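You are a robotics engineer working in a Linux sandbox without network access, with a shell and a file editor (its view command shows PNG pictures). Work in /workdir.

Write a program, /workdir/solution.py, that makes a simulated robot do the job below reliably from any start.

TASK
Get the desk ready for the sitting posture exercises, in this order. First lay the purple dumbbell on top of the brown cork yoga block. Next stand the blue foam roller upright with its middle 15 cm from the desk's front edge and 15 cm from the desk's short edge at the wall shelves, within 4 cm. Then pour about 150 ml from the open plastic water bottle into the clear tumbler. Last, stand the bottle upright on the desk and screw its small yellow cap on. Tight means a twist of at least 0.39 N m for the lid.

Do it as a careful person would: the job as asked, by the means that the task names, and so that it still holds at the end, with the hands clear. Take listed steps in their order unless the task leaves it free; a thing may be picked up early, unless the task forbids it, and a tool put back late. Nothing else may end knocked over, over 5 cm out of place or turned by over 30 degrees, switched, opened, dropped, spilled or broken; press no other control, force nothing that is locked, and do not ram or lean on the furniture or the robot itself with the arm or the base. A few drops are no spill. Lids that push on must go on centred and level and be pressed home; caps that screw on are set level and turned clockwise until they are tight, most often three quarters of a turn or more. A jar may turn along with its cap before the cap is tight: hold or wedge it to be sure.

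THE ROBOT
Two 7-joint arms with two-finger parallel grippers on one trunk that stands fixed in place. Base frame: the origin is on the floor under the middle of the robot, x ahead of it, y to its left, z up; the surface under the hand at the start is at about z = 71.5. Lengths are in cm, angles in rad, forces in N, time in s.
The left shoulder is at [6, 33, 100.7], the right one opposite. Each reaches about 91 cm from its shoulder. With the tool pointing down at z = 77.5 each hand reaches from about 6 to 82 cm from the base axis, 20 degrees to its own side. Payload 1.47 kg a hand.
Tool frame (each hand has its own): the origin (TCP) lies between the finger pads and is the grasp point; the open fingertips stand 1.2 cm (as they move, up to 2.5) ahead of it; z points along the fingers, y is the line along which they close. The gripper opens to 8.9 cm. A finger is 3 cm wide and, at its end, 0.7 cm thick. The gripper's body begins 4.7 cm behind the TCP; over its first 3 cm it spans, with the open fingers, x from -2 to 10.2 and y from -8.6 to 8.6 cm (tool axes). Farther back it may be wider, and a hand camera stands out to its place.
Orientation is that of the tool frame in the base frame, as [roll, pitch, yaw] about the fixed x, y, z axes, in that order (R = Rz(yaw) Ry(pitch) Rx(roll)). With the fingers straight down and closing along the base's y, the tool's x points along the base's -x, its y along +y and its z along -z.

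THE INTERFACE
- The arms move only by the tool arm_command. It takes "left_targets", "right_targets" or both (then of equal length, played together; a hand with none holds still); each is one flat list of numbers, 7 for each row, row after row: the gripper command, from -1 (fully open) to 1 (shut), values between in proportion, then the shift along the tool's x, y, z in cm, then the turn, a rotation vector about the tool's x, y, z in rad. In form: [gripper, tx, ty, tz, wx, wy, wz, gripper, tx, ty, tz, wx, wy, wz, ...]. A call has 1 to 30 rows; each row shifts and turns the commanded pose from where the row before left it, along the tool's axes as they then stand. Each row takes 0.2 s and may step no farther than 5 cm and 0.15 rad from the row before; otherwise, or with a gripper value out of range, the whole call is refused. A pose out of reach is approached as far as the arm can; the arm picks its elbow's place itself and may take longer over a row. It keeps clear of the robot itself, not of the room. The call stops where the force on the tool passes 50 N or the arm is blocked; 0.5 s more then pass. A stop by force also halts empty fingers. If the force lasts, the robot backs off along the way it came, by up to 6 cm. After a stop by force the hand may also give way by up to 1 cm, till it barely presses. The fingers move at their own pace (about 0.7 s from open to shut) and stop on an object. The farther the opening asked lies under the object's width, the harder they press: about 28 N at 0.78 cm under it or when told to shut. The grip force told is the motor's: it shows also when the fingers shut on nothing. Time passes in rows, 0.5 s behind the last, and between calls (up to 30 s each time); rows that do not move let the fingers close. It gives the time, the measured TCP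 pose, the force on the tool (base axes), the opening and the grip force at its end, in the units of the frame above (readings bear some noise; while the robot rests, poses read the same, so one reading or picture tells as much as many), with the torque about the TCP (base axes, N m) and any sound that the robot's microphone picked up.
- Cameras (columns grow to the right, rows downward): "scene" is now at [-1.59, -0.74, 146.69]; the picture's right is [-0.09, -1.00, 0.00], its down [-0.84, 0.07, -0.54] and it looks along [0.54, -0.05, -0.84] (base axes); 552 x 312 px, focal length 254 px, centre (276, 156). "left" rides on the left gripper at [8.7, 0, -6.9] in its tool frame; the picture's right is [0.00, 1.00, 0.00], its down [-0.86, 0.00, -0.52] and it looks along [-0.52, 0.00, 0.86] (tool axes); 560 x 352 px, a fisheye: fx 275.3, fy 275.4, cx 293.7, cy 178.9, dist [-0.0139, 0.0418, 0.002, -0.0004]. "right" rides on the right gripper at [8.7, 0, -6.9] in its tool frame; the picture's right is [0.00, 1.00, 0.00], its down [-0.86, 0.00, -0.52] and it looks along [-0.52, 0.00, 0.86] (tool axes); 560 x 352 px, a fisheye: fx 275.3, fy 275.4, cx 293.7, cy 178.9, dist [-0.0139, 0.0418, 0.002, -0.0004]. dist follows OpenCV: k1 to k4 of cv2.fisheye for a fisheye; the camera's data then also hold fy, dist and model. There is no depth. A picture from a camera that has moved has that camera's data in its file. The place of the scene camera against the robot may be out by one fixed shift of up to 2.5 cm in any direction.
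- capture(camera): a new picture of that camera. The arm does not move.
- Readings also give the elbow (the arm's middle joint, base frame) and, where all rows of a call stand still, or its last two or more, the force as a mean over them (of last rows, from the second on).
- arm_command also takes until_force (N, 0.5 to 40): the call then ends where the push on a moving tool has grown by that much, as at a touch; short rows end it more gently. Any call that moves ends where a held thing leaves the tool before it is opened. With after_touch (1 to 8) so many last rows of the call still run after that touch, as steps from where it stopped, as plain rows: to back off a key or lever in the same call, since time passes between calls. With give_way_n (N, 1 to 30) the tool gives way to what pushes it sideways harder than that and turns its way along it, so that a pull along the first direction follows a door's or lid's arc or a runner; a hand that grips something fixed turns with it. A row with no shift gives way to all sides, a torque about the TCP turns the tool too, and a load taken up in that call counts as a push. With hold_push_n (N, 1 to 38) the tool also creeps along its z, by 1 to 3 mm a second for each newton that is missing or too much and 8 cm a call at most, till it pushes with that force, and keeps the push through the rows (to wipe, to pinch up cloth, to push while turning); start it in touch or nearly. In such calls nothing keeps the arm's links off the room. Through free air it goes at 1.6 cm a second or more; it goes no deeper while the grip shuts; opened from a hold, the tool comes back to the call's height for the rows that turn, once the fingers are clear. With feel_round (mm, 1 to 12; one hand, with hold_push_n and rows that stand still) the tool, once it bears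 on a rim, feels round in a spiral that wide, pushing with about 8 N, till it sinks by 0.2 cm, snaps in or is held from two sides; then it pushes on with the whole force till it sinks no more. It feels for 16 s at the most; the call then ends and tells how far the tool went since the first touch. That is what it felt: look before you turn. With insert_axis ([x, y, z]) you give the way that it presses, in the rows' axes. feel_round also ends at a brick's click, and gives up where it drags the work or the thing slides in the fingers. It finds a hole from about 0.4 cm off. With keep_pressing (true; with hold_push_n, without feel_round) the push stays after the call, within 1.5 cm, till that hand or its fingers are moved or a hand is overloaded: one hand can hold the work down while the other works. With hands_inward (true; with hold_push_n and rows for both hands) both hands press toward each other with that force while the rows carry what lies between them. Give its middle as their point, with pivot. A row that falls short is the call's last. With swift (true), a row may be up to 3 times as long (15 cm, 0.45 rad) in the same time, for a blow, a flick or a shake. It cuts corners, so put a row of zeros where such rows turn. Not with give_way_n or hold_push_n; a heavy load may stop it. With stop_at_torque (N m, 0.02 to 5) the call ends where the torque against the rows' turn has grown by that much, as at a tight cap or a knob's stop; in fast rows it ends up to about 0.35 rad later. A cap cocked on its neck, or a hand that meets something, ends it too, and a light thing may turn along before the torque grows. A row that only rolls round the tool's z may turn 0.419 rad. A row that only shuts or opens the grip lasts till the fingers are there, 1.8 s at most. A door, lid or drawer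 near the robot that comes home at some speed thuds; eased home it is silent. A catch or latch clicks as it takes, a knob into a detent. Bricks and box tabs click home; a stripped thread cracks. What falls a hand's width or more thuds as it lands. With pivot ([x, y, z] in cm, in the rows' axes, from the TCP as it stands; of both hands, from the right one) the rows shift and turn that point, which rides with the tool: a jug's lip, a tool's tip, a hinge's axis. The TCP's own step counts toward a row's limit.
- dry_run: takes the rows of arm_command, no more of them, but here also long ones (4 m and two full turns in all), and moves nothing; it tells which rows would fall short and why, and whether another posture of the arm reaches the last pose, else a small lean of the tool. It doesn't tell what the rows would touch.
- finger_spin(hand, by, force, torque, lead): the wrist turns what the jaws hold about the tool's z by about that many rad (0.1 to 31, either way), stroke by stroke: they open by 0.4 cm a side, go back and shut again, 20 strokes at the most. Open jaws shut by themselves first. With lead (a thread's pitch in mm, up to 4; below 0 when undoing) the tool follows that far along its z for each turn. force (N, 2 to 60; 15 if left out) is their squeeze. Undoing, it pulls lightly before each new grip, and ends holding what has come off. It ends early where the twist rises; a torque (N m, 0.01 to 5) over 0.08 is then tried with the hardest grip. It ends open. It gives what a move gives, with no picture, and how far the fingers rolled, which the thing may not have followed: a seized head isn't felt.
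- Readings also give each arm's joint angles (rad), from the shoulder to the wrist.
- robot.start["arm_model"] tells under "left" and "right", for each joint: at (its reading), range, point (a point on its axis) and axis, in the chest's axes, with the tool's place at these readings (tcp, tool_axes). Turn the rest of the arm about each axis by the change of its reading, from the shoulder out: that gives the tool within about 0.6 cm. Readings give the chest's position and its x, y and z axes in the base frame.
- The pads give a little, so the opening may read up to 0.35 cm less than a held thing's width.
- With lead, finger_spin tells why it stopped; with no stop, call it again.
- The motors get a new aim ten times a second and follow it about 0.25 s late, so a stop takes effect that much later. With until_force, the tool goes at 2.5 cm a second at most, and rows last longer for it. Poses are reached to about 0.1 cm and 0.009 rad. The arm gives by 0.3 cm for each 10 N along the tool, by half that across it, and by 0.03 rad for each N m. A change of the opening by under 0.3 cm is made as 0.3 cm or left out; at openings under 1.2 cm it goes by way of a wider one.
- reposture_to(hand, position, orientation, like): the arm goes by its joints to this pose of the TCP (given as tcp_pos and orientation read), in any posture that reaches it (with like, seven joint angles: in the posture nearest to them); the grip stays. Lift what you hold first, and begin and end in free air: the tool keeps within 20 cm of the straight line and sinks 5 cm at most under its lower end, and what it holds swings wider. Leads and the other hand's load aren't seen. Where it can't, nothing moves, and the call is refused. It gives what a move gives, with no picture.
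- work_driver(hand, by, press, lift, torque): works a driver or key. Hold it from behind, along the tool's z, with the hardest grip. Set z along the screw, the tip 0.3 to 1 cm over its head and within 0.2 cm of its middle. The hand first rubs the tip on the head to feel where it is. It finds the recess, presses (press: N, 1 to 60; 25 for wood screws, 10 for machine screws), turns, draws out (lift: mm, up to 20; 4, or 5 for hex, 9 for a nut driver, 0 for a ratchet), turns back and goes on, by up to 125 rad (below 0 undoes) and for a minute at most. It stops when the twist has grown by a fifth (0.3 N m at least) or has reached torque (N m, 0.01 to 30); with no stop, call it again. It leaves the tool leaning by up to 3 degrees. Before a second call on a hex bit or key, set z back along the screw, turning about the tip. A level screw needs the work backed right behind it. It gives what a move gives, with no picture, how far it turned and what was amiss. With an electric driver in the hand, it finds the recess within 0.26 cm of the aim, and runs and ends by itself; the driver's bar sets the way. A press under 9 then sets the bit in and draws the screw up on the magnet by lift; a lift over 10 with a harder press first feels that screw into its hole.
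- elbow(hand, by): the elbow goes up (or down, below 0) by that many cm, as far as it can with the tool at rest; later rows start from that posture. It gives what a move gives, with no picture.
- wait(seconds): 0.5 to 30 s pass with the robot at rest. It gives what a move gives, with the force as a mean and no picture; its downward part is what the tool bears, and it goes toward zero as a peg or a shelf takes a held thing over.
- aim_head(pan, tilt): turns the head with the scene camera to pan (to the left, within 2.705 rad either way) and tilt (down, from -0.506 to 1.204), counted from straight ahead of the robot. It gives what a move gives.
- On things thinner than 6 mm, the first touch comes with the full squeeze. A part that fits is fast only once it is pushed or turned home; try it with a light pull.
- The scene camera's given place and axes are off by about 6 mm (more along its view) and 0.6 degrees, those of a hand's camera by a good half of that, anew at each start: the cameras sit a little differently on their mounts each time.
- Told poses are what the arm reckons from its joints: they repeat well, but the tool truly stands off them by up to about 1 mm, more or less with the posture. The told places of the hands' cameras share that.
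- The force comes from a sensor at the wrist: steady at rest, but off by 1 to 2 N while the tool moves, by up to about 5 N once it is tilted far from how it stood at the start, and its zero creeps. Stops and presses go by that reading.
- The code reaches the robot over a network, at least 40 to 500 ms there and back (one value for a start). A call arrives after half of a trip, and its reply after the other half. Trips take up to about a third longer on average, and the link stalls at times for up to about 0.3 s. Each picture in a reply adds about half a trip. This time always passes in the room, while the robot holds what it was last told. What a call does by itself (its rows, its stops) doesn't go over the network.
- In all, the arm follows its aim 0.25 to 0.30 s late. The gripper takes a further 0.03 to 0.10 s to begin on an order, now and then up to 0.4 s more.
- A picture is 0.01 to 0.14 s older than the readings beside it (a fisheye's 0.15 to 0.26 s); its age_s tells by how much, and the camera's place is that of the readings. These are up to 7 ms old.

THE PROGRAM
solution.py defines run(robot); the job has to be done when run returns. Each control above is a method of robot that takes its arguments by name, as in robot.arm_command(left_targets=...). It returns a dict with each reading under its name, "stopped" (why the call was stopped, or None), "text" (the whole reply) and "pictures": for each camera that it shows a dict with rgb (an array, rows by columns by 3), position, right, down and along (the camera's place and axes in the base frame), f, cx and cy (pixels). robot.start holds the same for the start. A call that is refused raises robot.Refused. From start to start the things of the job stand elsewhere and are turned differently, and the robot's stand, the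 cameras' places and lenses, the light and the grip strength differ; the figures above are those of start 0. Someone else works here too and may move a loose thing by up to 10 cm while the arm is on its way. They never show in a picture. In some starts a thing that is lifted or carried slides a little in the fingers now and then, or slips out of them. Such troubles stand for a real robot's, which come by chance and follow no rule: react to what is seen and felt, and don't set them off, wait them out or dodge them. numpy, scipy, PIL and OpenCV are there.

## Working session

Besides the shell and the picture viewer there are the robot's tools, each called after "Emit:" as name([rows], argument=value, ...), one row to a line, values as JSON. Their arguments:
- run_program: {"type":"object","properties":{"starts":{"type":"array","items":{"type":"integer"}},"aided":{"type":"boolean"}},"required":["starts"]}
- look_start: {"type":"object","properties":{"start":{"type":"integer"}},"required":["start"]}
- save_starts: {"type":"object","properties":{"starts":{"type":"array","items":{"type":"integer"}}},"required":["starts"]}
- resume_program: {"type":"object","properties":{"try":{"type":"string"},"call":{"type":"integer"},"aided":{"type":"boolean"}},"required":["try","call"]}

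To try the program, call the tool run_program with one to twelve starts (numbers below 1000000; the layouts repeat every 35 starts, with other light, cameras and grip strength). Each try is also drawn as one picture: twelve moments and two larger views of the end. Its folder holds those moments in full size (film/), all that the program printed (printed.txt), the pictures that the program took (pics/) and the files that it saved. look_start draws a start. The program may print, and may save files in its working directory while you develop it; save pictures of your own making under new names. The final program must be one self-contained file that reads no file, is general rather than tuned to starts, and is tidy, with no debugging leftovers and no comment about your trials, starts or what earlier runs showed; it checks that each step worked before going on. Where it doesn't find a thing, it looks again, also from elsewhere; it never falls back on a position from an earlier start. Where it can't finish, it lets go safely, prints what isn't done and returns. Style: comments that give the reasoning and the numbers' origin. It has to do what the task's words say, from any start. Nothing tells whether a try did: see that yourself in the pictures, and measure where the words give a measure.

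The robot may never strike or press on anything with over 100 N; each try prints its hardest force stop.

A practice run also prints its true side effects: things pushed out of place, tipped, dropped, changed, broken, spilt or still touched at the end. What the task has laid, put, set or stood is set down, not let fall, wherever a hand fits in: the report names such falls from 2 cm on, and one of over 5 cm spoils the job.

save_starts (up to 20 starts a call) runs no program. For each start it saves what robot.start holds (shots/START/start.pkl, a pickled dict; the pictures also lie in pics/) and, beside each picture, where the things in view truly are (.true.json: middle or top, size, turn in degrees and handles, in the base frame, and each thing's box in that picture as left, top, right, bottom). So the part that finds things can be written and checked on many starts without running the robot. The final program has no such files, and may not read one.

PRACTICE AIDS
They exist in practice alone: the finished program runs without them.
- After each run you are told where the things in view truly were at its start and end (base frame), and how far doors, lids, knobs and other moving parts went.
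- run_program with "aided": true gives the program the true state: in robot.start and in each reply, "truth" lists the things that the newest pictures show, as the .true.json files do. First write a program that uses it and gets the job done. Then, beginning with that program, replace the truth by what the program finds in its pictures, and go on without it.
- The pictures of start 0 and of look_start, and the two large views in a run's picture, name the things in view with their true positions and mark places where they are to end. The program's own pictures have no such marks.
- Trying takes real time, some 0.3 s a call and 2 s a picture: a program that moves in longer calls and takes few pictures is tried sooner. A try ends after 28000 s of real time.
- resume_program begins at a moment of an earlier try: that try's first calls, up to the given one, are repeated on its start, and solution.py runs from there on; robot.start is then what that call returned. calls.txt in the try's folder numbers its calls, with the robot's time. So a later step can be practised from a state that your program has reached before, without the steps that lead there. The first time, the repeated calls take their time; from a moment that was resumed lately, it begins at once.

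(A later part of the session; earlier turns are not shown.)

Emit:
run_program(starts=[20,21,22,23,24,25,26,27,28,29,30,32], aided=true)

```text
start 20: the program ran to its end; ended at 423 s after 247 calls; force stops 0; side effects: none; picture: runs/032_start20/film.png
truly, at the start (base frame, cm): dumbbell middle [37.0, -2.0, 74.1], turned 0.0 degrees; yoga block middle [56.2, 30.8, 75.2], turned -84.0 degrees; foam roller middle [39.3, 15.4, 86.5], turned -92.0 degrees; desk top [66.5, -35.0, 71.5], turned -90.0 degrees; water bottle middle [36.3, -17.3, 82.1], turned 1.0 degrees; tumbler middle [30.8, -27.0, 76.1], turned 74.0 degrees; lid middle [29.0, -10.0, 72.1], turned -90.0 degrees; timer dial middle [57.4, -16.6, 75.9], turned to 0.0 degrees (shut 0.0, open 270.0); start key middle [55.7, -24.5, 75.1], slid to -0.0 (shut 0.0, open 0.2); stretch timer middle [57.0, -20.0, 73.3], turned -90.0 degrees
truly, at the end (base frame, cm): dumbbell middle [55.2, 30.7, 81.6], turned 101.0 degrees; yoga block middle [56.2, 30.8, 75.2], turned -84.0 degrees; foam roller middle [38.8, 25.9, 86.5], turned -91.0 degrees; desk top [66.5, -35.0, 71.5], turned -90.0 degrees; water bottle middle [39.7, -16.3, 82.1], turned 14.0 degrees; tumbler middle [30.8, -27.0, 76.1], turned 74.0 degrees; lid middle [39.7, -16.3, 92.5], turned -2.0 degrees; timer dial middle [57.4, -16.6, 75.9], turned to 0.0 degrees (shut 0.0, open 270.0); start key middle [55.7, -24.5, 75.1], slid to -0.0 (shut 0.0, open 0.2); stretch timer middle [57.0, -20.0, 73.3], turned -90.0 degrees; massage ball middle [61.0, -1.0, 75.2], turned -90.0 degrees; hourglass middle [68.5, -30.5, 77.7], turned -90.0 degrees; ball tray middle [61.0, 3.0, 73.0], turned -90.0 degrees; massage ball middle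 [61.0, 7.0, 75.2], turned -90.0 degrees; resistance tube grip middle [69.8, 9.6, 72.8], turned -90.0 degrees
truly, parts that move: timer dial turns from 0 (shut) to 270 (open) degrees: 0 at the start, 0 to 0 on the way, 0 at the end; start key slides from 0 (shut) to 2 (open) mm: -0 at the start, -0 to -0 on the way, -0 at the end
stand_roller: the hand does not bear the roller; trying again
stand_roller: the fingers are not on the roller; trying again
screw 4.416 True the twist at the wrist rose to the torque asked for
The job is done.

start 21: the program ran to its end; ended at 374 s after 246 calls; force stops 0; side effects: none; picture: runs/032_start21/film.png
truly, at the start (base frame, cm): dumbbell middle [42.0, 3.0, 74.1], turned 0.0 degrees; yoga block middle [85.1, 36.1, 75.2], turned 157.0 degrees; foam roller middle [40.1, 20.8, 86.5], turned -136.0 degrees; desk top [71.5, -30.0, 71.5], turned -90.0 degrees; water bottle middle [35.1, -20.4, 82.1], turned 35.0 degrees; tumbler middle [44.7, -36.5, 76.1], turned 30.0 degrees; start key middle [60.7, -19.5, 75.1], slid to -0.0 (shut 0.0, open 0.2); lid middle [34.0, -5.0, 72.1], turned -90.0 degrees; timer dial middle [62.5, -11.5, 75.9], turned to 0.0 degrees (shut 0.0, open 270.0); hourglass middle [73.5, -25.5, 77.7], turned -90.0 degrees; stretch timer middle [62.0, -15.0, 73.3], turned -90.0 degrees
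truly, at the end (base frame, cm): dumbbell middle [84.6, 35.6, 81.6], turned -20.0 degrees; yoga block middle [85.1, 36.1, 75.2], turned 157.0 degrees; foam roller middle [42.6, 29.1, 86.5], turned -138.0 degrees; desk top [71.5, -30.0, 71.5], turned -90.0 degrees; water bottle middle [49.6, -12.3, 82.1], turned 116.0 degrees; tumbler middle [44.7, -36.5, 76.1], turned 30.0 degrees; lid middle [49.6, -12.3, 92.5], turned -5.0 degrees; timer dial middle [62.5, -11.5, 75.9], turned to 0.0 degrees (shut 0.0, open 270.0); massage ball middle [66.0, 4.0, 75.2], turned -90.0 degrees; start key middle [60.7, -19.5, 75.1], slid to -0.0 (shut 0.0, open 0.2); stretch timer middle [62.0, -15.0, 73.3], turned -90.0 degrees; massage ball middle [66.0, 12.0, 75.2], turned -90.0 degrees; ball tray middle [66.0, 8.0, 73.0], turned -90.0 degrees; hourglass middle [73.5, -25.5, 77.7], turned -90.0 degrees; resistance tube middle [83.8, 0.7, 72.1]; resistance tube grip middle [74.8, 14.6, 72.8], turned -90.0 degrees
truly, parts that move: start key slides from 0 (shut) to 2 (open) mm: -0 at the start, -0 to -0 on the way, -0 at the end; timer dial turns from 0 (shut) to 270 (open) degrees: 0 at the start, 0 to 0 on the way, 0 at the end; left pedal turns from 0 (shut) to 360 (open) degrees: -0 at the start, -0 to -0 on the way, -0 at the end
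stand_roller: the hand does not bear the roller; trying again
screw 4.573 True the twist at the wrist rose to the torque asked for
The job is done.

start 22: the program ran to its end; ended at 438 s after 250 calls; force stops 0; side effects: none; picture: runs/032_start22/film.png
truly, at the start (base frame, cm): dumbbell middle [34.6, 1.9, 74.1], turned 5.0 degrees; yoga block middle [67.9, 32.9, 75.2], turned -30.0 degrees; foam roller middle [39.1, 22.6, 86.5], turned -128.0 degrees; desk top [66.5, -30.0, 71.5], turned -90.0 degrees; water bottle middle [43.7, -11.2, 82.1], turned -171.0 degrees; tumbler middle [36.9, -27.7, 76.1], turned 162.0 degrees; hourglass middle [68.5, -25.5, 77.7], turned -90.0 degrees; start key middle [55.7, -19.5, 75.1], slid to -0.0 (shut 0.0, open 0.2); timer dial middle [57.5, -11.6, 75.9], turned to 0.0 degrees (shut 0.0, open 270.0); stretch timer middle [57.0, -15.0, 73.3], turned -90.0 degrees; face cloth middle [66.1, -47.1, 71.8], its own corners [[50.6, -31.3, 71.8], [50.3, -61.5, 71.8], [80.7, -62.3, 71.8], [80.9, -32.1, 71.8]], 100% lying open
truly, at the end (base frame, cm): dumbbell middle [68.1, 32.9, 81.6], turned 152.0 degrees; yoga block middle [67.9, 32.9, 75.2], turned -30.0 degrees; foam roller middle [38.8, 29.3, 86.5], turned -133.0 degrees; desk top [66.5, -30.0, 71.5], turned -90.0 degrees; water bottle middle [37.9, -14.1, 82.1], turned -177.0 degrees; tumbler middle [36.9, -27.7, 76.1], turned 162.0 degrees; lid middle [37.9, -14.1, 92.5], turned 17.0 degrees; timer dial middle [57.5, -11.6, 75.9], turned to 0.0 degrees (shut 0.0, open 270.0); start key middle [55.7, -19.5, 75.1], slid to -0.0 (shut 0.0, open 0.2); stretch timer middle [57.0, -15.0, 73.3], turned -90.0 degrees; massage ball middle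 [61.0, 4.0, 75.2], turned -90.0 degrees; hourglass middle [68.5, -25.5, 77.7], turned -90.0 degrees; ball tray middle [61.0, 8.0, 73.0], turned -90.0 degrees; massage ball middle [61.0, 12.0, 75.2], turned -90.0 degrees
truly, parts that move: start key slides from 0 (shut) to 2 (open) mm: -0 at the start, -0 to -0 on the way, -0 at the end; timer dial turns from 0 (shut) to 270 (open) degrees: 0 at the start, 0 to 0 on the way, 0 at the end; left pedal turns from 0 (shut) to 360 (open) degrees: -0 at the start, -0 to -0 on the way, -0 at the end
screw_cap_on: the cap is not in sight; trying again
screw 3.822 True the twist at the wrist rose to the torque asked for
The job is done.

start 23: the program ran to its end; ended at 420 s after 232 calls; force stops 0; side effects: none; picture: runs/032_start23/film.png
truly, at the start (base frame, cm): dumbbell middle [32.0, -2.0, 74.1], turned 0.0 degrees; yoga block middle [60.3, 30.1, 75.2], turned 129.0 degrees; foam roller middle [29.6, 14.1, 86.5], turned -65.0 degrees; desk top [61.5, -35.0, 71.5], turned -90.0 degrees; water bottle middle [41.2, -21.2, 82.1], turned 31.0 degrees; tumbler middle [25.8, -23.3, 76.1], turned -25.0 degrees; start key middle [50.7, -24.5, 75.1], slid to -0.0 (shut 0.0, open 0.2); hourglass middle [63.5, -30.5, 77.7], turned -90.0 degrees; timer dial middle [52.5, -16.5, 75.9], turned to 0.0 degrees (shut 0.0, open 270.0); stretch timer middle [52.0, -20.0, 73.3], turned -90.0 degrees; massage ball middle [56.0, 7.0, 75.2], turned -90.0 degrees; massage ball middle [56.0, -1.0, 75.2], turned -90.0 degrees; ball tray middle [56.0, 3.0, 73.0], turned -90.0 degrees
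truly, at the end (base frame, cm): dumbbell middle [61.0, 30.1, 81.6], turned 129.0 degrees; yoga block middle [60.3, 30.1, 75.2], turned 129.0 degrees; foam roller middle [34.5, 24.6, 86.5], turned -63.0 degrees; desk top [61.5, -35.0, 71.5], turned -90.0 degrees; water bottle middle [40.6, -13.9, 82.1], turned 26.0 degrees; tumbler middle [25.8, -23.3, 76.1], turned -25.0 degrees; lid middle [40.6, -13.9, 92.5], turned -7.0 degrees; timer dial middle [52.5, -16.5, 75.9], turned to 0.0 degrees (shut 0.0, open 270.0); massage ball middle [56.0, -1.0, 75.2], turned -90.0 degrees; stretch timer middle [52.0, -20.0, 73.3], turned -90.0 degrees; massage ball middle [56.0, 7.0, 75.2], turned -90.0 degrees; start key middle [50.7, -24.5, 75.1], slid to -0.0 (shut 0.0, open 0.2); ball tray middle [56.0, 3.0, 73.0], turned -90.0 degrees; hourglass middle [63.5, -30.5, 77.7], turned -90.0 degrees; resistance tube grip middle [64.8, 9.6, 72.8], turned -90.0 degrees; resistance tube middle [73.8, -4.3, 72.1]
truly, parts that move: start key slides from 0 (shut) to 2 (open) mm: -0 at the start, -0 to -0 on the way, -0 at the end; timer dial turns from 0 (shut) to 270 (open) degrees: 0 at the start, 0 to 0 on the way, 0 at the end; left pedal turns from 0 (shut) to 360 (open) degrees: -0 at the start, -0 to -0 on the way, -0 at the end
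screw_cap_on: no clear way on for the left arm; trying again
screw 3.91 True the twist at the wrist rose to the torque asked for
The job is done.

start 24: the program ran to its end; ended at 410 s after 271 calls; force stops 0; side effects: none; picture: runs/032_start24/film.png
truly, at the start (base frame, cm): dumbbell middle [42.0, 3.0, 74.1], turned 0.0 degrees; yoga block middle [83.4, 36.1, 75.2], turned -52.0 degrees; foam roller middle [47.9, 18.8, 86.5], turned -101.0 degrees; desk top [71.5, -30.0, 71.5], turned -90.0 degrees; water bottle middle [33.2, -13.8, 82.1], turned 38.0 degrees; tumbler middle [33.5, -27.1, 76.1], turned -138.0 degrees; start key middle [60.7, -19.5, 75.1], slid to -0.0 (shut 0.0, open 0.2); timer dial middle [62.4, -11.6, 75.9], turned to 0.0 degrees (shut 0.0, open 270.0); lid middle [34.0, -5.0, 72.1], turned -90.0 degrees; stretch timer middle [62.0, -15.0, 73.3], turned -90.0 degrees; hourglass middle [73.5, -25.5, 77.7], turned -90.0 degrees; massage ball middle [66.0, 4.0, 75.2], turned -90.0 degrees
truly, at the end (base frame, cm): dumbbell middle [82.9, 37.4, 81.6], turned -50.0 degrees; yoga block middle [83.4, 36.1, 75.2], turned -52.0 degrees; foam roller middle [42.9, 30.4, 86.5], turned -101.0 degrees; desk top [71.5, -30.0, 71.5], turned -90.0 degrees; water bottle middle [48.8, -16.9, 82.1], turned 93.0 degrees; tumbler middle [33.5, -27.1, 76.1], turned -138.0 degrees; lid middle [48.8, -16.9, 92.5], turned -4.0 degrees; timer dial middle [62.4, -11.6, 75.9], turned to 0.0 degrees (shut 0.0, open 270.0); start key middle [60.7, -19.5, 75.1], slid to -0.0 (shut 0.0, open 0.2); stretch timer middle [62.0, -15.0, 73.3], turned -90.0 degrees; massage ball middle [66.0, 4.0, 75.2], turned -90.0 degrees; hourglass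 middle [73.5, -25.5, 77.7], turned -90.0 degrees; ball tray middle [66.0, 8.0, 73.0], turned -90.0 degrees; massage ball middle [66.0, 12.0, 75.2], turned -90.0 degrees
truly, parts that move: start key slides from 0 (shut) to 2 (open) mm: -0 at the start, -0 to -0 on the way, -0 at the end; timer dial turns from 0 (shut) to 270 (open) degrees: 0 at the start, 0 to 0 on the way, 0 at the end; left pedal turns from 0 (shut) to 360 (open) degrees: -0 at the start, -0 to -0 on the way, -0 at the end
screw_cap_on: the cap is no longer where it was; trying again
screw 4.555 True the twist at the wrist rose to the torque asked for
The job is done.

start 25: the program ran to its end; ended at 345 s after 225 calls; force stops 0; side effects: none; picture: runs/032_start25/film.png
truly, at the start (base frame, cm): dumbbell middle [37.0, 3.0, 74.1], turned 0.0 degrees; yoga block middle [73.4, 36.1, 75.2], turned -41.0 degrees; foam roller middle [35.2, 17.9, 86.5], turned -47.0 degrees; desk top [66.5, -30.0, 71.5], turned -90.0 degrees; water bottle middle [42.3, -9.9, 82.1], turned 65.0 degrees; tumbler middle [34.6, -33.4, 76.1], turned 175.0 degrees; hourglass middle [68.5, -25.5, 77.7], turned -90.0 degrees; start key middle [55.7, -19.5, 75.1], slid to -0.0 (shut 0.0, open 0.2); timer dial middle [57.5, -11.6, 75.9], turned to 0.0 degrees (shut 0.0, open 270.0); stretch timer middle [57.0, -15.0, 73.3], turned -90.0 degrees; massage ball middle [61.0, 12.0, 75.2], turned -90.0 degrees; face cloth middle [66.1, -47.1, 71.8], its own corners [[50.6, -31.3, 71.8], [50.3, -61.5, 71.8], [80.7, -62.3, 71.8], [80.9, -32.1, 71.8]], 100% lying open; massage ball middle [61.0, 4.0, 75.2], turned -90.0 degrees; ball tray middle [61.0, 8.0, 73.0], turned -90.0 degrees
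truly, at the end (base frame, cm): dumbbell middle [74.6, 36.1, 81.6], turned -35.0 degrees; yoga block middle [73.4, 36.1, 75.2], turned -41.0 degrees; foam roller middle [39.0, 30.2, 86.5], turned -51.0 degrees; desk top [66.5, -30.0, 71.5], turned -90.0 degrees; water bottle middle [40.1, -17.8, 82.1], turned 112.0 degrees; tumbler middle [34.6, -33.4, 76.1], turned 175.0 degrees; lid middle [40.1, -17.8, 92.5], turned 6.0 degrees; start key middle [55.7, -19.5, 75.1], slid to -0.0 (shut 0.0, open 0.2); timer dial middle [57.5, -11.6, 75.9], turned to 0.0 degrees (shut 0.0, open 270.0); stretch timer middle [57.0, -15.0, 73.3], turned -90.0 degrees; hourglass middle [68.5, -25.5, 77.7], turned -90.0 degrees; massage ball middle [61.0, 4.0, 75.2], turned -90.0 degrees
truly, parts that move: start key slides from 0 (shut) to 2 (open) mm: -0 at the start, -0 to -0 on the way, -0 at the end; timer dial turns from 0 (shut) to 270 (open) degrees: 0 at the start, 0 to 0 on the way, 0 at the end; left pedal turns from 0 (shut) to 360 (open) degrees: -0 at the start, -0 to -0 on the way, -0 at the end
screw 4.241 True the twist at the wrist rose to the torque asked for
The job is done.

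start 26: the program ran to its end; ended at 400 s after 211 calls; force stops 0; side effects: none; picture: runs/032_start26/film.png
truly, at the start (base frame, cm): dumbbell middle [45.0, 2.5, 74.1], turned 1.0 degrees; yoga block middle [60.2, 34.6, 75.2], turned 89.0 degrees; foam roller middle [34.1, 15.8, 86.5], turned -176.0 degrees; desk top [71.5, -30.0, 71.5], turned -90.0 degrees; water bottle middle [36.7, -17.9, 82.1], turned -12.0 degrees; tumbler middle [42.8, -33.1, 76.1], turned -171.0 degrees; start key middle [60.7, -19.5, 75.1], slid to -0.0 (shut 0.0, open 0.2); hourglass middle [73.5, -25.5, 77.7], turned -90.0 degrees; timer dial middle [62.5, -11.5, 75.9], turned to 0.0 degrees (shut 0.0, open 270.0); stretch timer middle [62.0, -15.0, 73.3], turned -90.0 degrees; face cloth middle [71.1, -47.1, 71.8], its own corners [[55.6, -31.3, 71.8], [55.3, -61.5, 71.8], [85.7, -62.3, 71.8], [85.9, -32.1, 71.8]], 100% lying open; lid middle [34.0, -5.0, 72.1], turned -90.0 degrees
truly, at the end (base frame, cm): dumbbell middle [59.5, 34.4, 81.6], turned 87.0 degrees; yoga block middle [60.2, 34.6, 75.2], turned 89.0 degrees; foam roller middle [43.6, 29.2, 86.5], turned -179.0 degrees; desk top [71.5, -30.0, 71.5], turned -90.0 degrees; water bottle middle [47.1, -19.1, 82.1], turned 51.0 degrees; tumbler middle [42.8, -33.1, 76.1], turned -171.0 degrees; lid middle [47.1, -19.1, 92.5], turned -8.0 degrees; timer dial middle [62.5, -11.5, 75.9], turned to 0.0 degrees (shut 0.0, open 270.0); start key middle [60.7, -19.5, 75.1], slid to -0.0 (shut 0.0, open 0.2); stretch timer middle [62.0, -15.0, 73.3], turned -90.0 degrees; hourglass middle [73.5, -25.5, 77.7], turned -90.0 degrees; massage ball middle [66.0, 4.0, 75.2], turned -90.0 degrees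; ball tray middle [66.0, 8.0, 73.0], turned -90.0 degrees; massage ball middle [66.0, 12.0, 75.2], turned -90.0 degrees
truly, parts that move: start key slides from 0 (shut) to 2 (open) mm: -0 at the start, -0 to -0 on the way, -0 at the end; timer dial turns from 0 (shut) to 270 (open) degrees: 0 at the start, 0 to 0 on the way, 0 at the end; left pedal turns from 0 (shut) to 360 (open) degrees: -0 at the start, -0 to -0 on the way, -0 at the end
screw 4.555 True the twist at the wrist rose to the torque asked for
The job is done.

start 27: the program ran to its end; ended at 984 s after 549 calls; force stops 0; side effects: none; picture: runs/032_start27/film.png
truly, at the start (base frame, cm): dumbbell middle [37.0, 3.0, 74.1], turned 0.0 degrees; yoga block middle [74.6, 36.0, 75.2], turned 38.0 degrees; foam roller middle [39.1, 16.6, 86.5], turned -114.0 degrees; desk top [66.5, -30.0, 71.5], turned -90.0 degrees; water bottle middle [38.1, -11.1, 82.1], turned -95.0 degrees; tumbler middle [28.4, -34.1, 76.1], turned 150.0 degrees; lid middle [29.0, -5.0, 72.1], turned -90.0 degrees; massage ball middle [61.0, 12.0, 75.2], turned -90.0 degrees; massage ball middle [61.0, 4.0, 75.2], turned -90.0 degrees; start key middle [55.7, -19.5, 75.1], slid to -0.0 (shut 0.0, open 0.2); timer dial middle [57.5, -11.5, 75.9], turned to 0.0 degrees (shut 0.0, open 270.0); ball tray middle [61.0, 8.0, 73.0], turned -90.0 degrees; stretch timer middle [57.0, -15.0, 73.3], turned -90.0 degrees
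truly, at the end (base frame, cm): dumbbell middle [74.7, 36.6, 81.6], turned 40.0 degrees; yoga block middle [74.6, 36.0, 75.2], turned 38.0 degrees; foam roller middle [38.3, 29.9, 86.5], turned -116.0 degrees; desk top [66.5, -30.0, 71.5], turned -90.0 degrees; water bottle middle [45.9, -20.5, 82.1], turned -132.0 degrees; tumbler middle [28.4, -34.1, 76.1], turned 150.0 degrees; lid middle [45.9, -20.5, 92.5], turned 1.0 degrees; timer dial middle [57.5, -11.5, 75.9], turned to 0.0 degrees (shut 0.0, open 270.0); start key middle [55.7, -19.5, 75.1], slid to -0.0 (shut 0.0, open 0.2); stretch timer middle [57.0, -15.0, 73.3], turned -90.0 degrees; massage ball middle [61.0, 4.0, 75.2], turned -90.0 degrees; hourglass middle [68.5, -25.5, 77.7], turned -90.0 degrees; ball tray middle [61.0, 8.0, 73.0], turned -90.0 degrees; massage ball middle [61.0, 12.0, 75.2], turned -90.0 degrees
truly, parts that move: start key slides from 0 (shut) to 2 (open) mm: -0 at the start, -0 to -0 on the way, -0 at the end; timer dial turns from 0 (shut) to 270 (open) degrees: 0 at the start, 0 to 0 on the way, 0 at the end; left pedal turns from 0 (shut) to 360 (open) degrees: -0 at the start, -0 to -0 on the way, -0 at the end
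lay_dumbbell: stopped in row 6 (left hand): the held thing left the tool; the commanded pose is now the measured one; trying again
lay_dumbbell: stopped in row 6 (left hand): the held thing left the tool; the commanded pose is now the measured one; trying again
lay_dumbbell: stopped in row 5 (left hand): the held thing left the tool; the commanded pose is now the measured one; trying again
lay_dumbbell: no clear way on for the left arm; trying again
lay_dumbbell: no way for the arms past each other; trying again
screw 4.311 True the twist at the wrist rose to the torque asked for
The job is done.

start 28: the program ran to its end; ended at 16 s after 15 calls; force stops 0; side effects: none; picture: runs/032_start28/film.png
truly, at the start (base frame, cm): dumbbell middle [33.2, 14.0, 74.1], turned -146.0 degrees; yoga block middle [73.5, 42.0, 75.2], turned -9.0 degrees; foam roller middle [32.6, 41.2, 86.5], turned 30.0 degrees; desk top [66.5, -25.0, 71.5], turned -90.0 degrees; water bottle middle [40.3, -3.9, 82.1], turned 64.0 degrees; tumbler middle [39.6, -26.0, 76.1], turned 55.0 degrees; hourglass middle [68.5, -20.5, 77.7], turned -90.0 degrees; start key middle [55.7, -14.5, 75.1], slid to -0.0 (shut 0.0, open 0.2); face cloth middle [66.1, -42.1, 71.8], its own corners [[50.6, -26.3, 71.8], [50.3, -56.5, 71.8], [80.7, -57.3, 71.8], [80.9, -27.1, 71.8]], 100% lying open; massage ball middle [61.0, 17.0, 75.2], turned -90.0 degrees; stretch timer middle [57.0, -10.0, 73.3], turned -90.0 degrees; timer dial middle [57.5, -6.5, 75.9], turned to 0.0 degrees (shut 0.0, open 270.0); left pedal middle [67.0, -68.8, 89.6], turned to -0.0 degrees (shut 0.0, open 360.0); massage ball middle [61.0, 9.0, 75.2], turned -90.0 degrees; ball tray middle [61.0,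 13.0, 73.0], turned -90.0 degrees; lid middle [29.0, 0.0, 72.1], turned -90.0 degrees
truly, at the end (base frame, cm): dumbbell middle [33.2, 14.0, 74.1], turned -146.0 degrees; yoga block middle [73.5, 42.0, 75.2], turned -9.0 degrees; foam roller middle [32.6, 41.2, 86.5], turned 30.0 degrees; desk top [66.5, -25.0, 71.5], turned -90.0 degrees; water bottle middle [40.3, -3.9, 82.1], turned 64.0 degrees; tumbler middle [39.6, -26.0, 76.1], turned 55.0 degrees
truly, parts that move: start key slides from 0 (shut) to 2 (open) mm: -0 at the start, -0 to -0 on the way, -0 at the end; timer dial turns from 0 (shut) to 270 (open) degrees: 0 at the start, 0 to 0 on the way, 0 at the end; left pedal turns from 0 (shut) to 360 (open) degrees: -0 at the start, -0 to -0 on the way, -0 at the end
Stopped: the desk's corner is not to be seen. Not done: the dumbbell is not on the block; the roller is not in its place; the water is not poured; the cap is not screwed on.

start 29: the program ran to its end; ended at 485 s after 268 calls; force stops 0; side effects: none; picture: runs/032_start29/film.png
truly, at the start (base frame, cm): dumbbell middle [52.2, -21.6, 74.1], turned 90.0 degrees; yoga block middle [75.6, 30.5, 75.2], turned -123.0 degrees; foam roller middle [36.7, 14.6, 86.5], turned 146.0 degrees; desk top [71.5, -35.0, 71.5], turned -90.0 degrees; water bottle middle [45.6, -4.7, 82.1], turned 55.0 degrees; tumbler middle [34.6, -44.8, 76.1], turned 61.0 degrees; lid middle [34.0, -10.0, 72.1], turned -90.0 degrees; start key middle [60.7, -24.5, 75.1], slid to -0.0 (shut 0.0, open 0.2); timer dial middle [62.4, -16.6, 75.9], turned to 0.0 degrees (shut 0.0, open 270.0); stretch timer middle [62.0, -20.0, 73.3], turned -90.0 degrees; massage ball middle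 [66.0, 7.0, 75.2], turned -90.0 degrees
truly, at the end (base frame, cm): dumbbell middle [76.0, 30.9, 81.6], turned -126.0 degrees; yoga block middle [75.6, 30.5, 75.2], turned -123.0 degrees; foam roller middle [43.8, 25.8, 86.5], turned 149.0 degrees; desk top [71.5, -35.0, 71.5], turned -90.0 degrees; water bottle middle [44.9, -24.5, 82.1], turned 19.0 degrees; tumbler middle [34.6, -44.8, 76.1], turned 61.0 degrees; lid middle [44.9, -24.5, 92.5], turned -51.0 degrees; start key middle [60.7, -24.5, 75.1], slid to -0.0 (shut 0.0, open 0.2); timer dial middle [62.4, -16.6, 75.9], turned to 0.0 degrees (shut 0.0, open 270.0); stretch timer middle [62.0, -20.0, 73.3], turned -90.0 degrees; hourglass middle [73.5, -30.5, 77.7], turned -90.0 degrees; massage ball middle [66.0, -1.0, 75.2], turned -90.0 degrees; ball tray middle [66.0, 3.0, 73.0], turned -90.0 degrees; massage ball middle [66.0, 7.0, 75.2], turned -90.0 degrees
truly, parts that move: start key slides from 0 (shut) to 2 (open) mm: -0 at the start, -0 to -0 on the way, -0 at the end; timer dial turns from 0 (shut) to 270 (open) degrees: 0 at the start, 0 to 0 on the way, 0 at the end; left pedal turns from 0 (shut) to 360 (open) degrees: -0 at the start, -0 to -0 on the way, -0 at the end
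lay_dumbbell: no way for the arms past each other; trying again
screw 3.927 True the twist at the wrist rose to the torque asked for
The job is done.

start 30: the program ran to its end; ended at 775 s after 494 calls; force stops 0; side effects: none; picture: runs/032_start30/film.png
truly, at the start (base frame, cm): dumbbell middle [41.4, -3.9, 74.1], turned -160.0 degrees; yoga block middle [62.0, 26.0, 75.2], turned -90.0 degrees; foam roller middle [45.7, 14.9, 86.5], turned -101.0 degrees; desk top [66.5, -35.0, 71.5], turned -90.0 degrees; water bottle middle [43.9, -21.8, 82.1], turned 21.0 degrees; tumbler middle [28.5, -22.6, 76.1], turned 153.0 degrees; massage ball middle [61.0, 7.0, 75.2], turned -90.0 degrees
truly, at the end (base frame, cm): dumbbell middle [61.9, 28.0, 81.6], turned -88.0 degrees; yoga block middle [62.0, 26.0, 75.2], turned -90.0 degrees; foam roller middle [39.1, 24.1, 86.5], turned -99.0 degrees; desk top [66.5, -35.0, 71.5], turned -90.0 degrees; water bottle middle [42.9, -22.8, 82.1], turned -18.0 degrees; tumbler middle [28.5, -22.6, 76.1], turned 153.0 degrees
truly, parts that move: timer dial turns from 0 (shut) to 270 (open) degrees: 0 at the start, 0 to 0 on the way, 0 at the end; start key slides from 0 (shut) to 2 (open) mm: -0 at the start, -0 to -0 on the way, -0 at the end; left pedal turns from 0 (shut) to 360 (open) degrees: -0 at the start, -0 to -0 on the way, -0 at the end
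pour: the bottle is no longer where it was; trying again
pour: the bottle has slid down in the fingers; trying again
screw_cap_on: the bottle is no longer where it was; trying again
screw_cap_on: the bottle is no longer where it was; trying again
screw_cap_on: the bottle is no longer where it was; trying again
screw_cap_on: the bottle is no longer where it was; trying again
screw_cap_on: the bottle is no longer where it was; trying again
screw_cap_on: the bottle is no longer where it was; trying again
screw_cap_on: the bottle is no longer where it was; trying again
screw_cap_on: the bottle is no longer where it was; trying again
Stopped: 8 attempts failed. Not done: the cap is not screwed on.

start 32: the program ran to its end; ended at 470 s after 285 calls; force stops 0; side effects: none; picture: runs/032_start32/film.png
truly, at the start (base frame, cm): dumbbell middle [41.4, -15.1, 74.1], turned -179.0 degrees; yoga block middle [62.0, 29.9, 75.2], turned -43.0 degrees; foam roller middle [36.6, 15.2, 86.5], turned 87.0 degrees; desk top [66.5, -35.0, 71.5], turned -90.0 degrees; water bottle middle [28.9, -34.1, 82.1], turned 171.0 degrees; tumbler middle [43.8, -28.4, 76.1], turned 5.0 degrees; lid middle [29.0, -10.0, 72.1], turned -90.0 degrees; massage ball middle [61.0, 7.0, 75.2], turned -90.0 degrees
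truly, at the end (base frame, cm): dumbbell middle [61.8, 29.5, 81.6], turned -38.0 degrees; yoga block middle [62.0, 29.9, 75.2], turned -43.0 degrees; foam roller middle [39.2, 25.3, 86.5], turned 84.0 degrees; water bottle middle [45.7, -5.7, 82.1], turned -126.0 degrees; tumbler middle [43.8, -28.4, 76.1], turned 5.0 degrees; lid middle [45.7, -5.7, 92.5], turned 8.0 degrees; timer dial middle [57.4, -16.6, 75.9], turned to 0.0 degrees (shut 0.0, open 270.0); start key middle [55.7, -24.5, 75.1], slid to -0.0 (shut 0.0, open 0.2); stretch timer middle [57.0, -20.0, 73.3], turned -90.0 degrees; massage ball middle [61.0, -1.0, 75.2], turned -90.0 degrees; hourglass middle [68.5, -30.5, 77.7], turned -90.0 degrees; massage ball middle [61.0, 7.0, 75.2], turned -90.0 degrees; ball tray middle [61.0, 3.0, 73.0], turned -90.0 degrees
truly, parts that move: timer dial turns from 0 (shut) to 270 (open) degrees: 0 at the start, 0 to 0 on the way, 0 at the end; start key slides from 0 (shut) to 2 (open) mm: -0 at the start, -0 to -0 on the way, -0 at the end
pour: the bottle is not in sight; trying again
screw_cap_on: the cap is no longer where it was; trying again
screw 3.805 True the twist at the wrist rose to the torque asked for
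The job is done.
```

```bash
cd /workdir; ls; ls dev; wc -l src/*; cat dev/sy.sh; ls -d */ | head -50; ls tries 2>/dev/null | tail -30
```

```text
dev
pics
runs
shots
solution.py
src
start0
tmp
__pycache__
aided.py
armview.py
base.py
build.py
colstat.py
dbg.py
dry.py
ed.py
exp_pour.py
job.py
logs.py
lv.py
lv2.py
mont.py
pics.py
pt.py
stub_aided.py
stub_logged.py
summ.py
sy.sh
t1.py
t10.py
t11.py
t12.py
t13.py
t14.py
t2.py
t3.py
t4.py
t5.py
t6.py
t7.py
t8.py
t9.py
weigh_glass.py
why.py
    32 src/00_head.py
    81 src/10_geometry.py
   196 src/20_arm.py
   194 src/30_plan.py
    91 src/40_rig.py
    88 src/50_view.py
   367 src/55_find.py
    53 src/60_room.py
   433 src/65_motions.py
   639 src/70_job.py
  2174 total
#!/bin/bash
# condensed say.txt
for r in "$@"; do echo "##### $r"; grep -v -E '^\[[0-9]+\] (tilt|weight)|changed by as much|twist at the wrist rose to the torque asked for$' /workdir/runs/$r/say.txt | cut -c1-150; done
dev/
pics/
runs/
shots/
src/
start0/
tmp/
```

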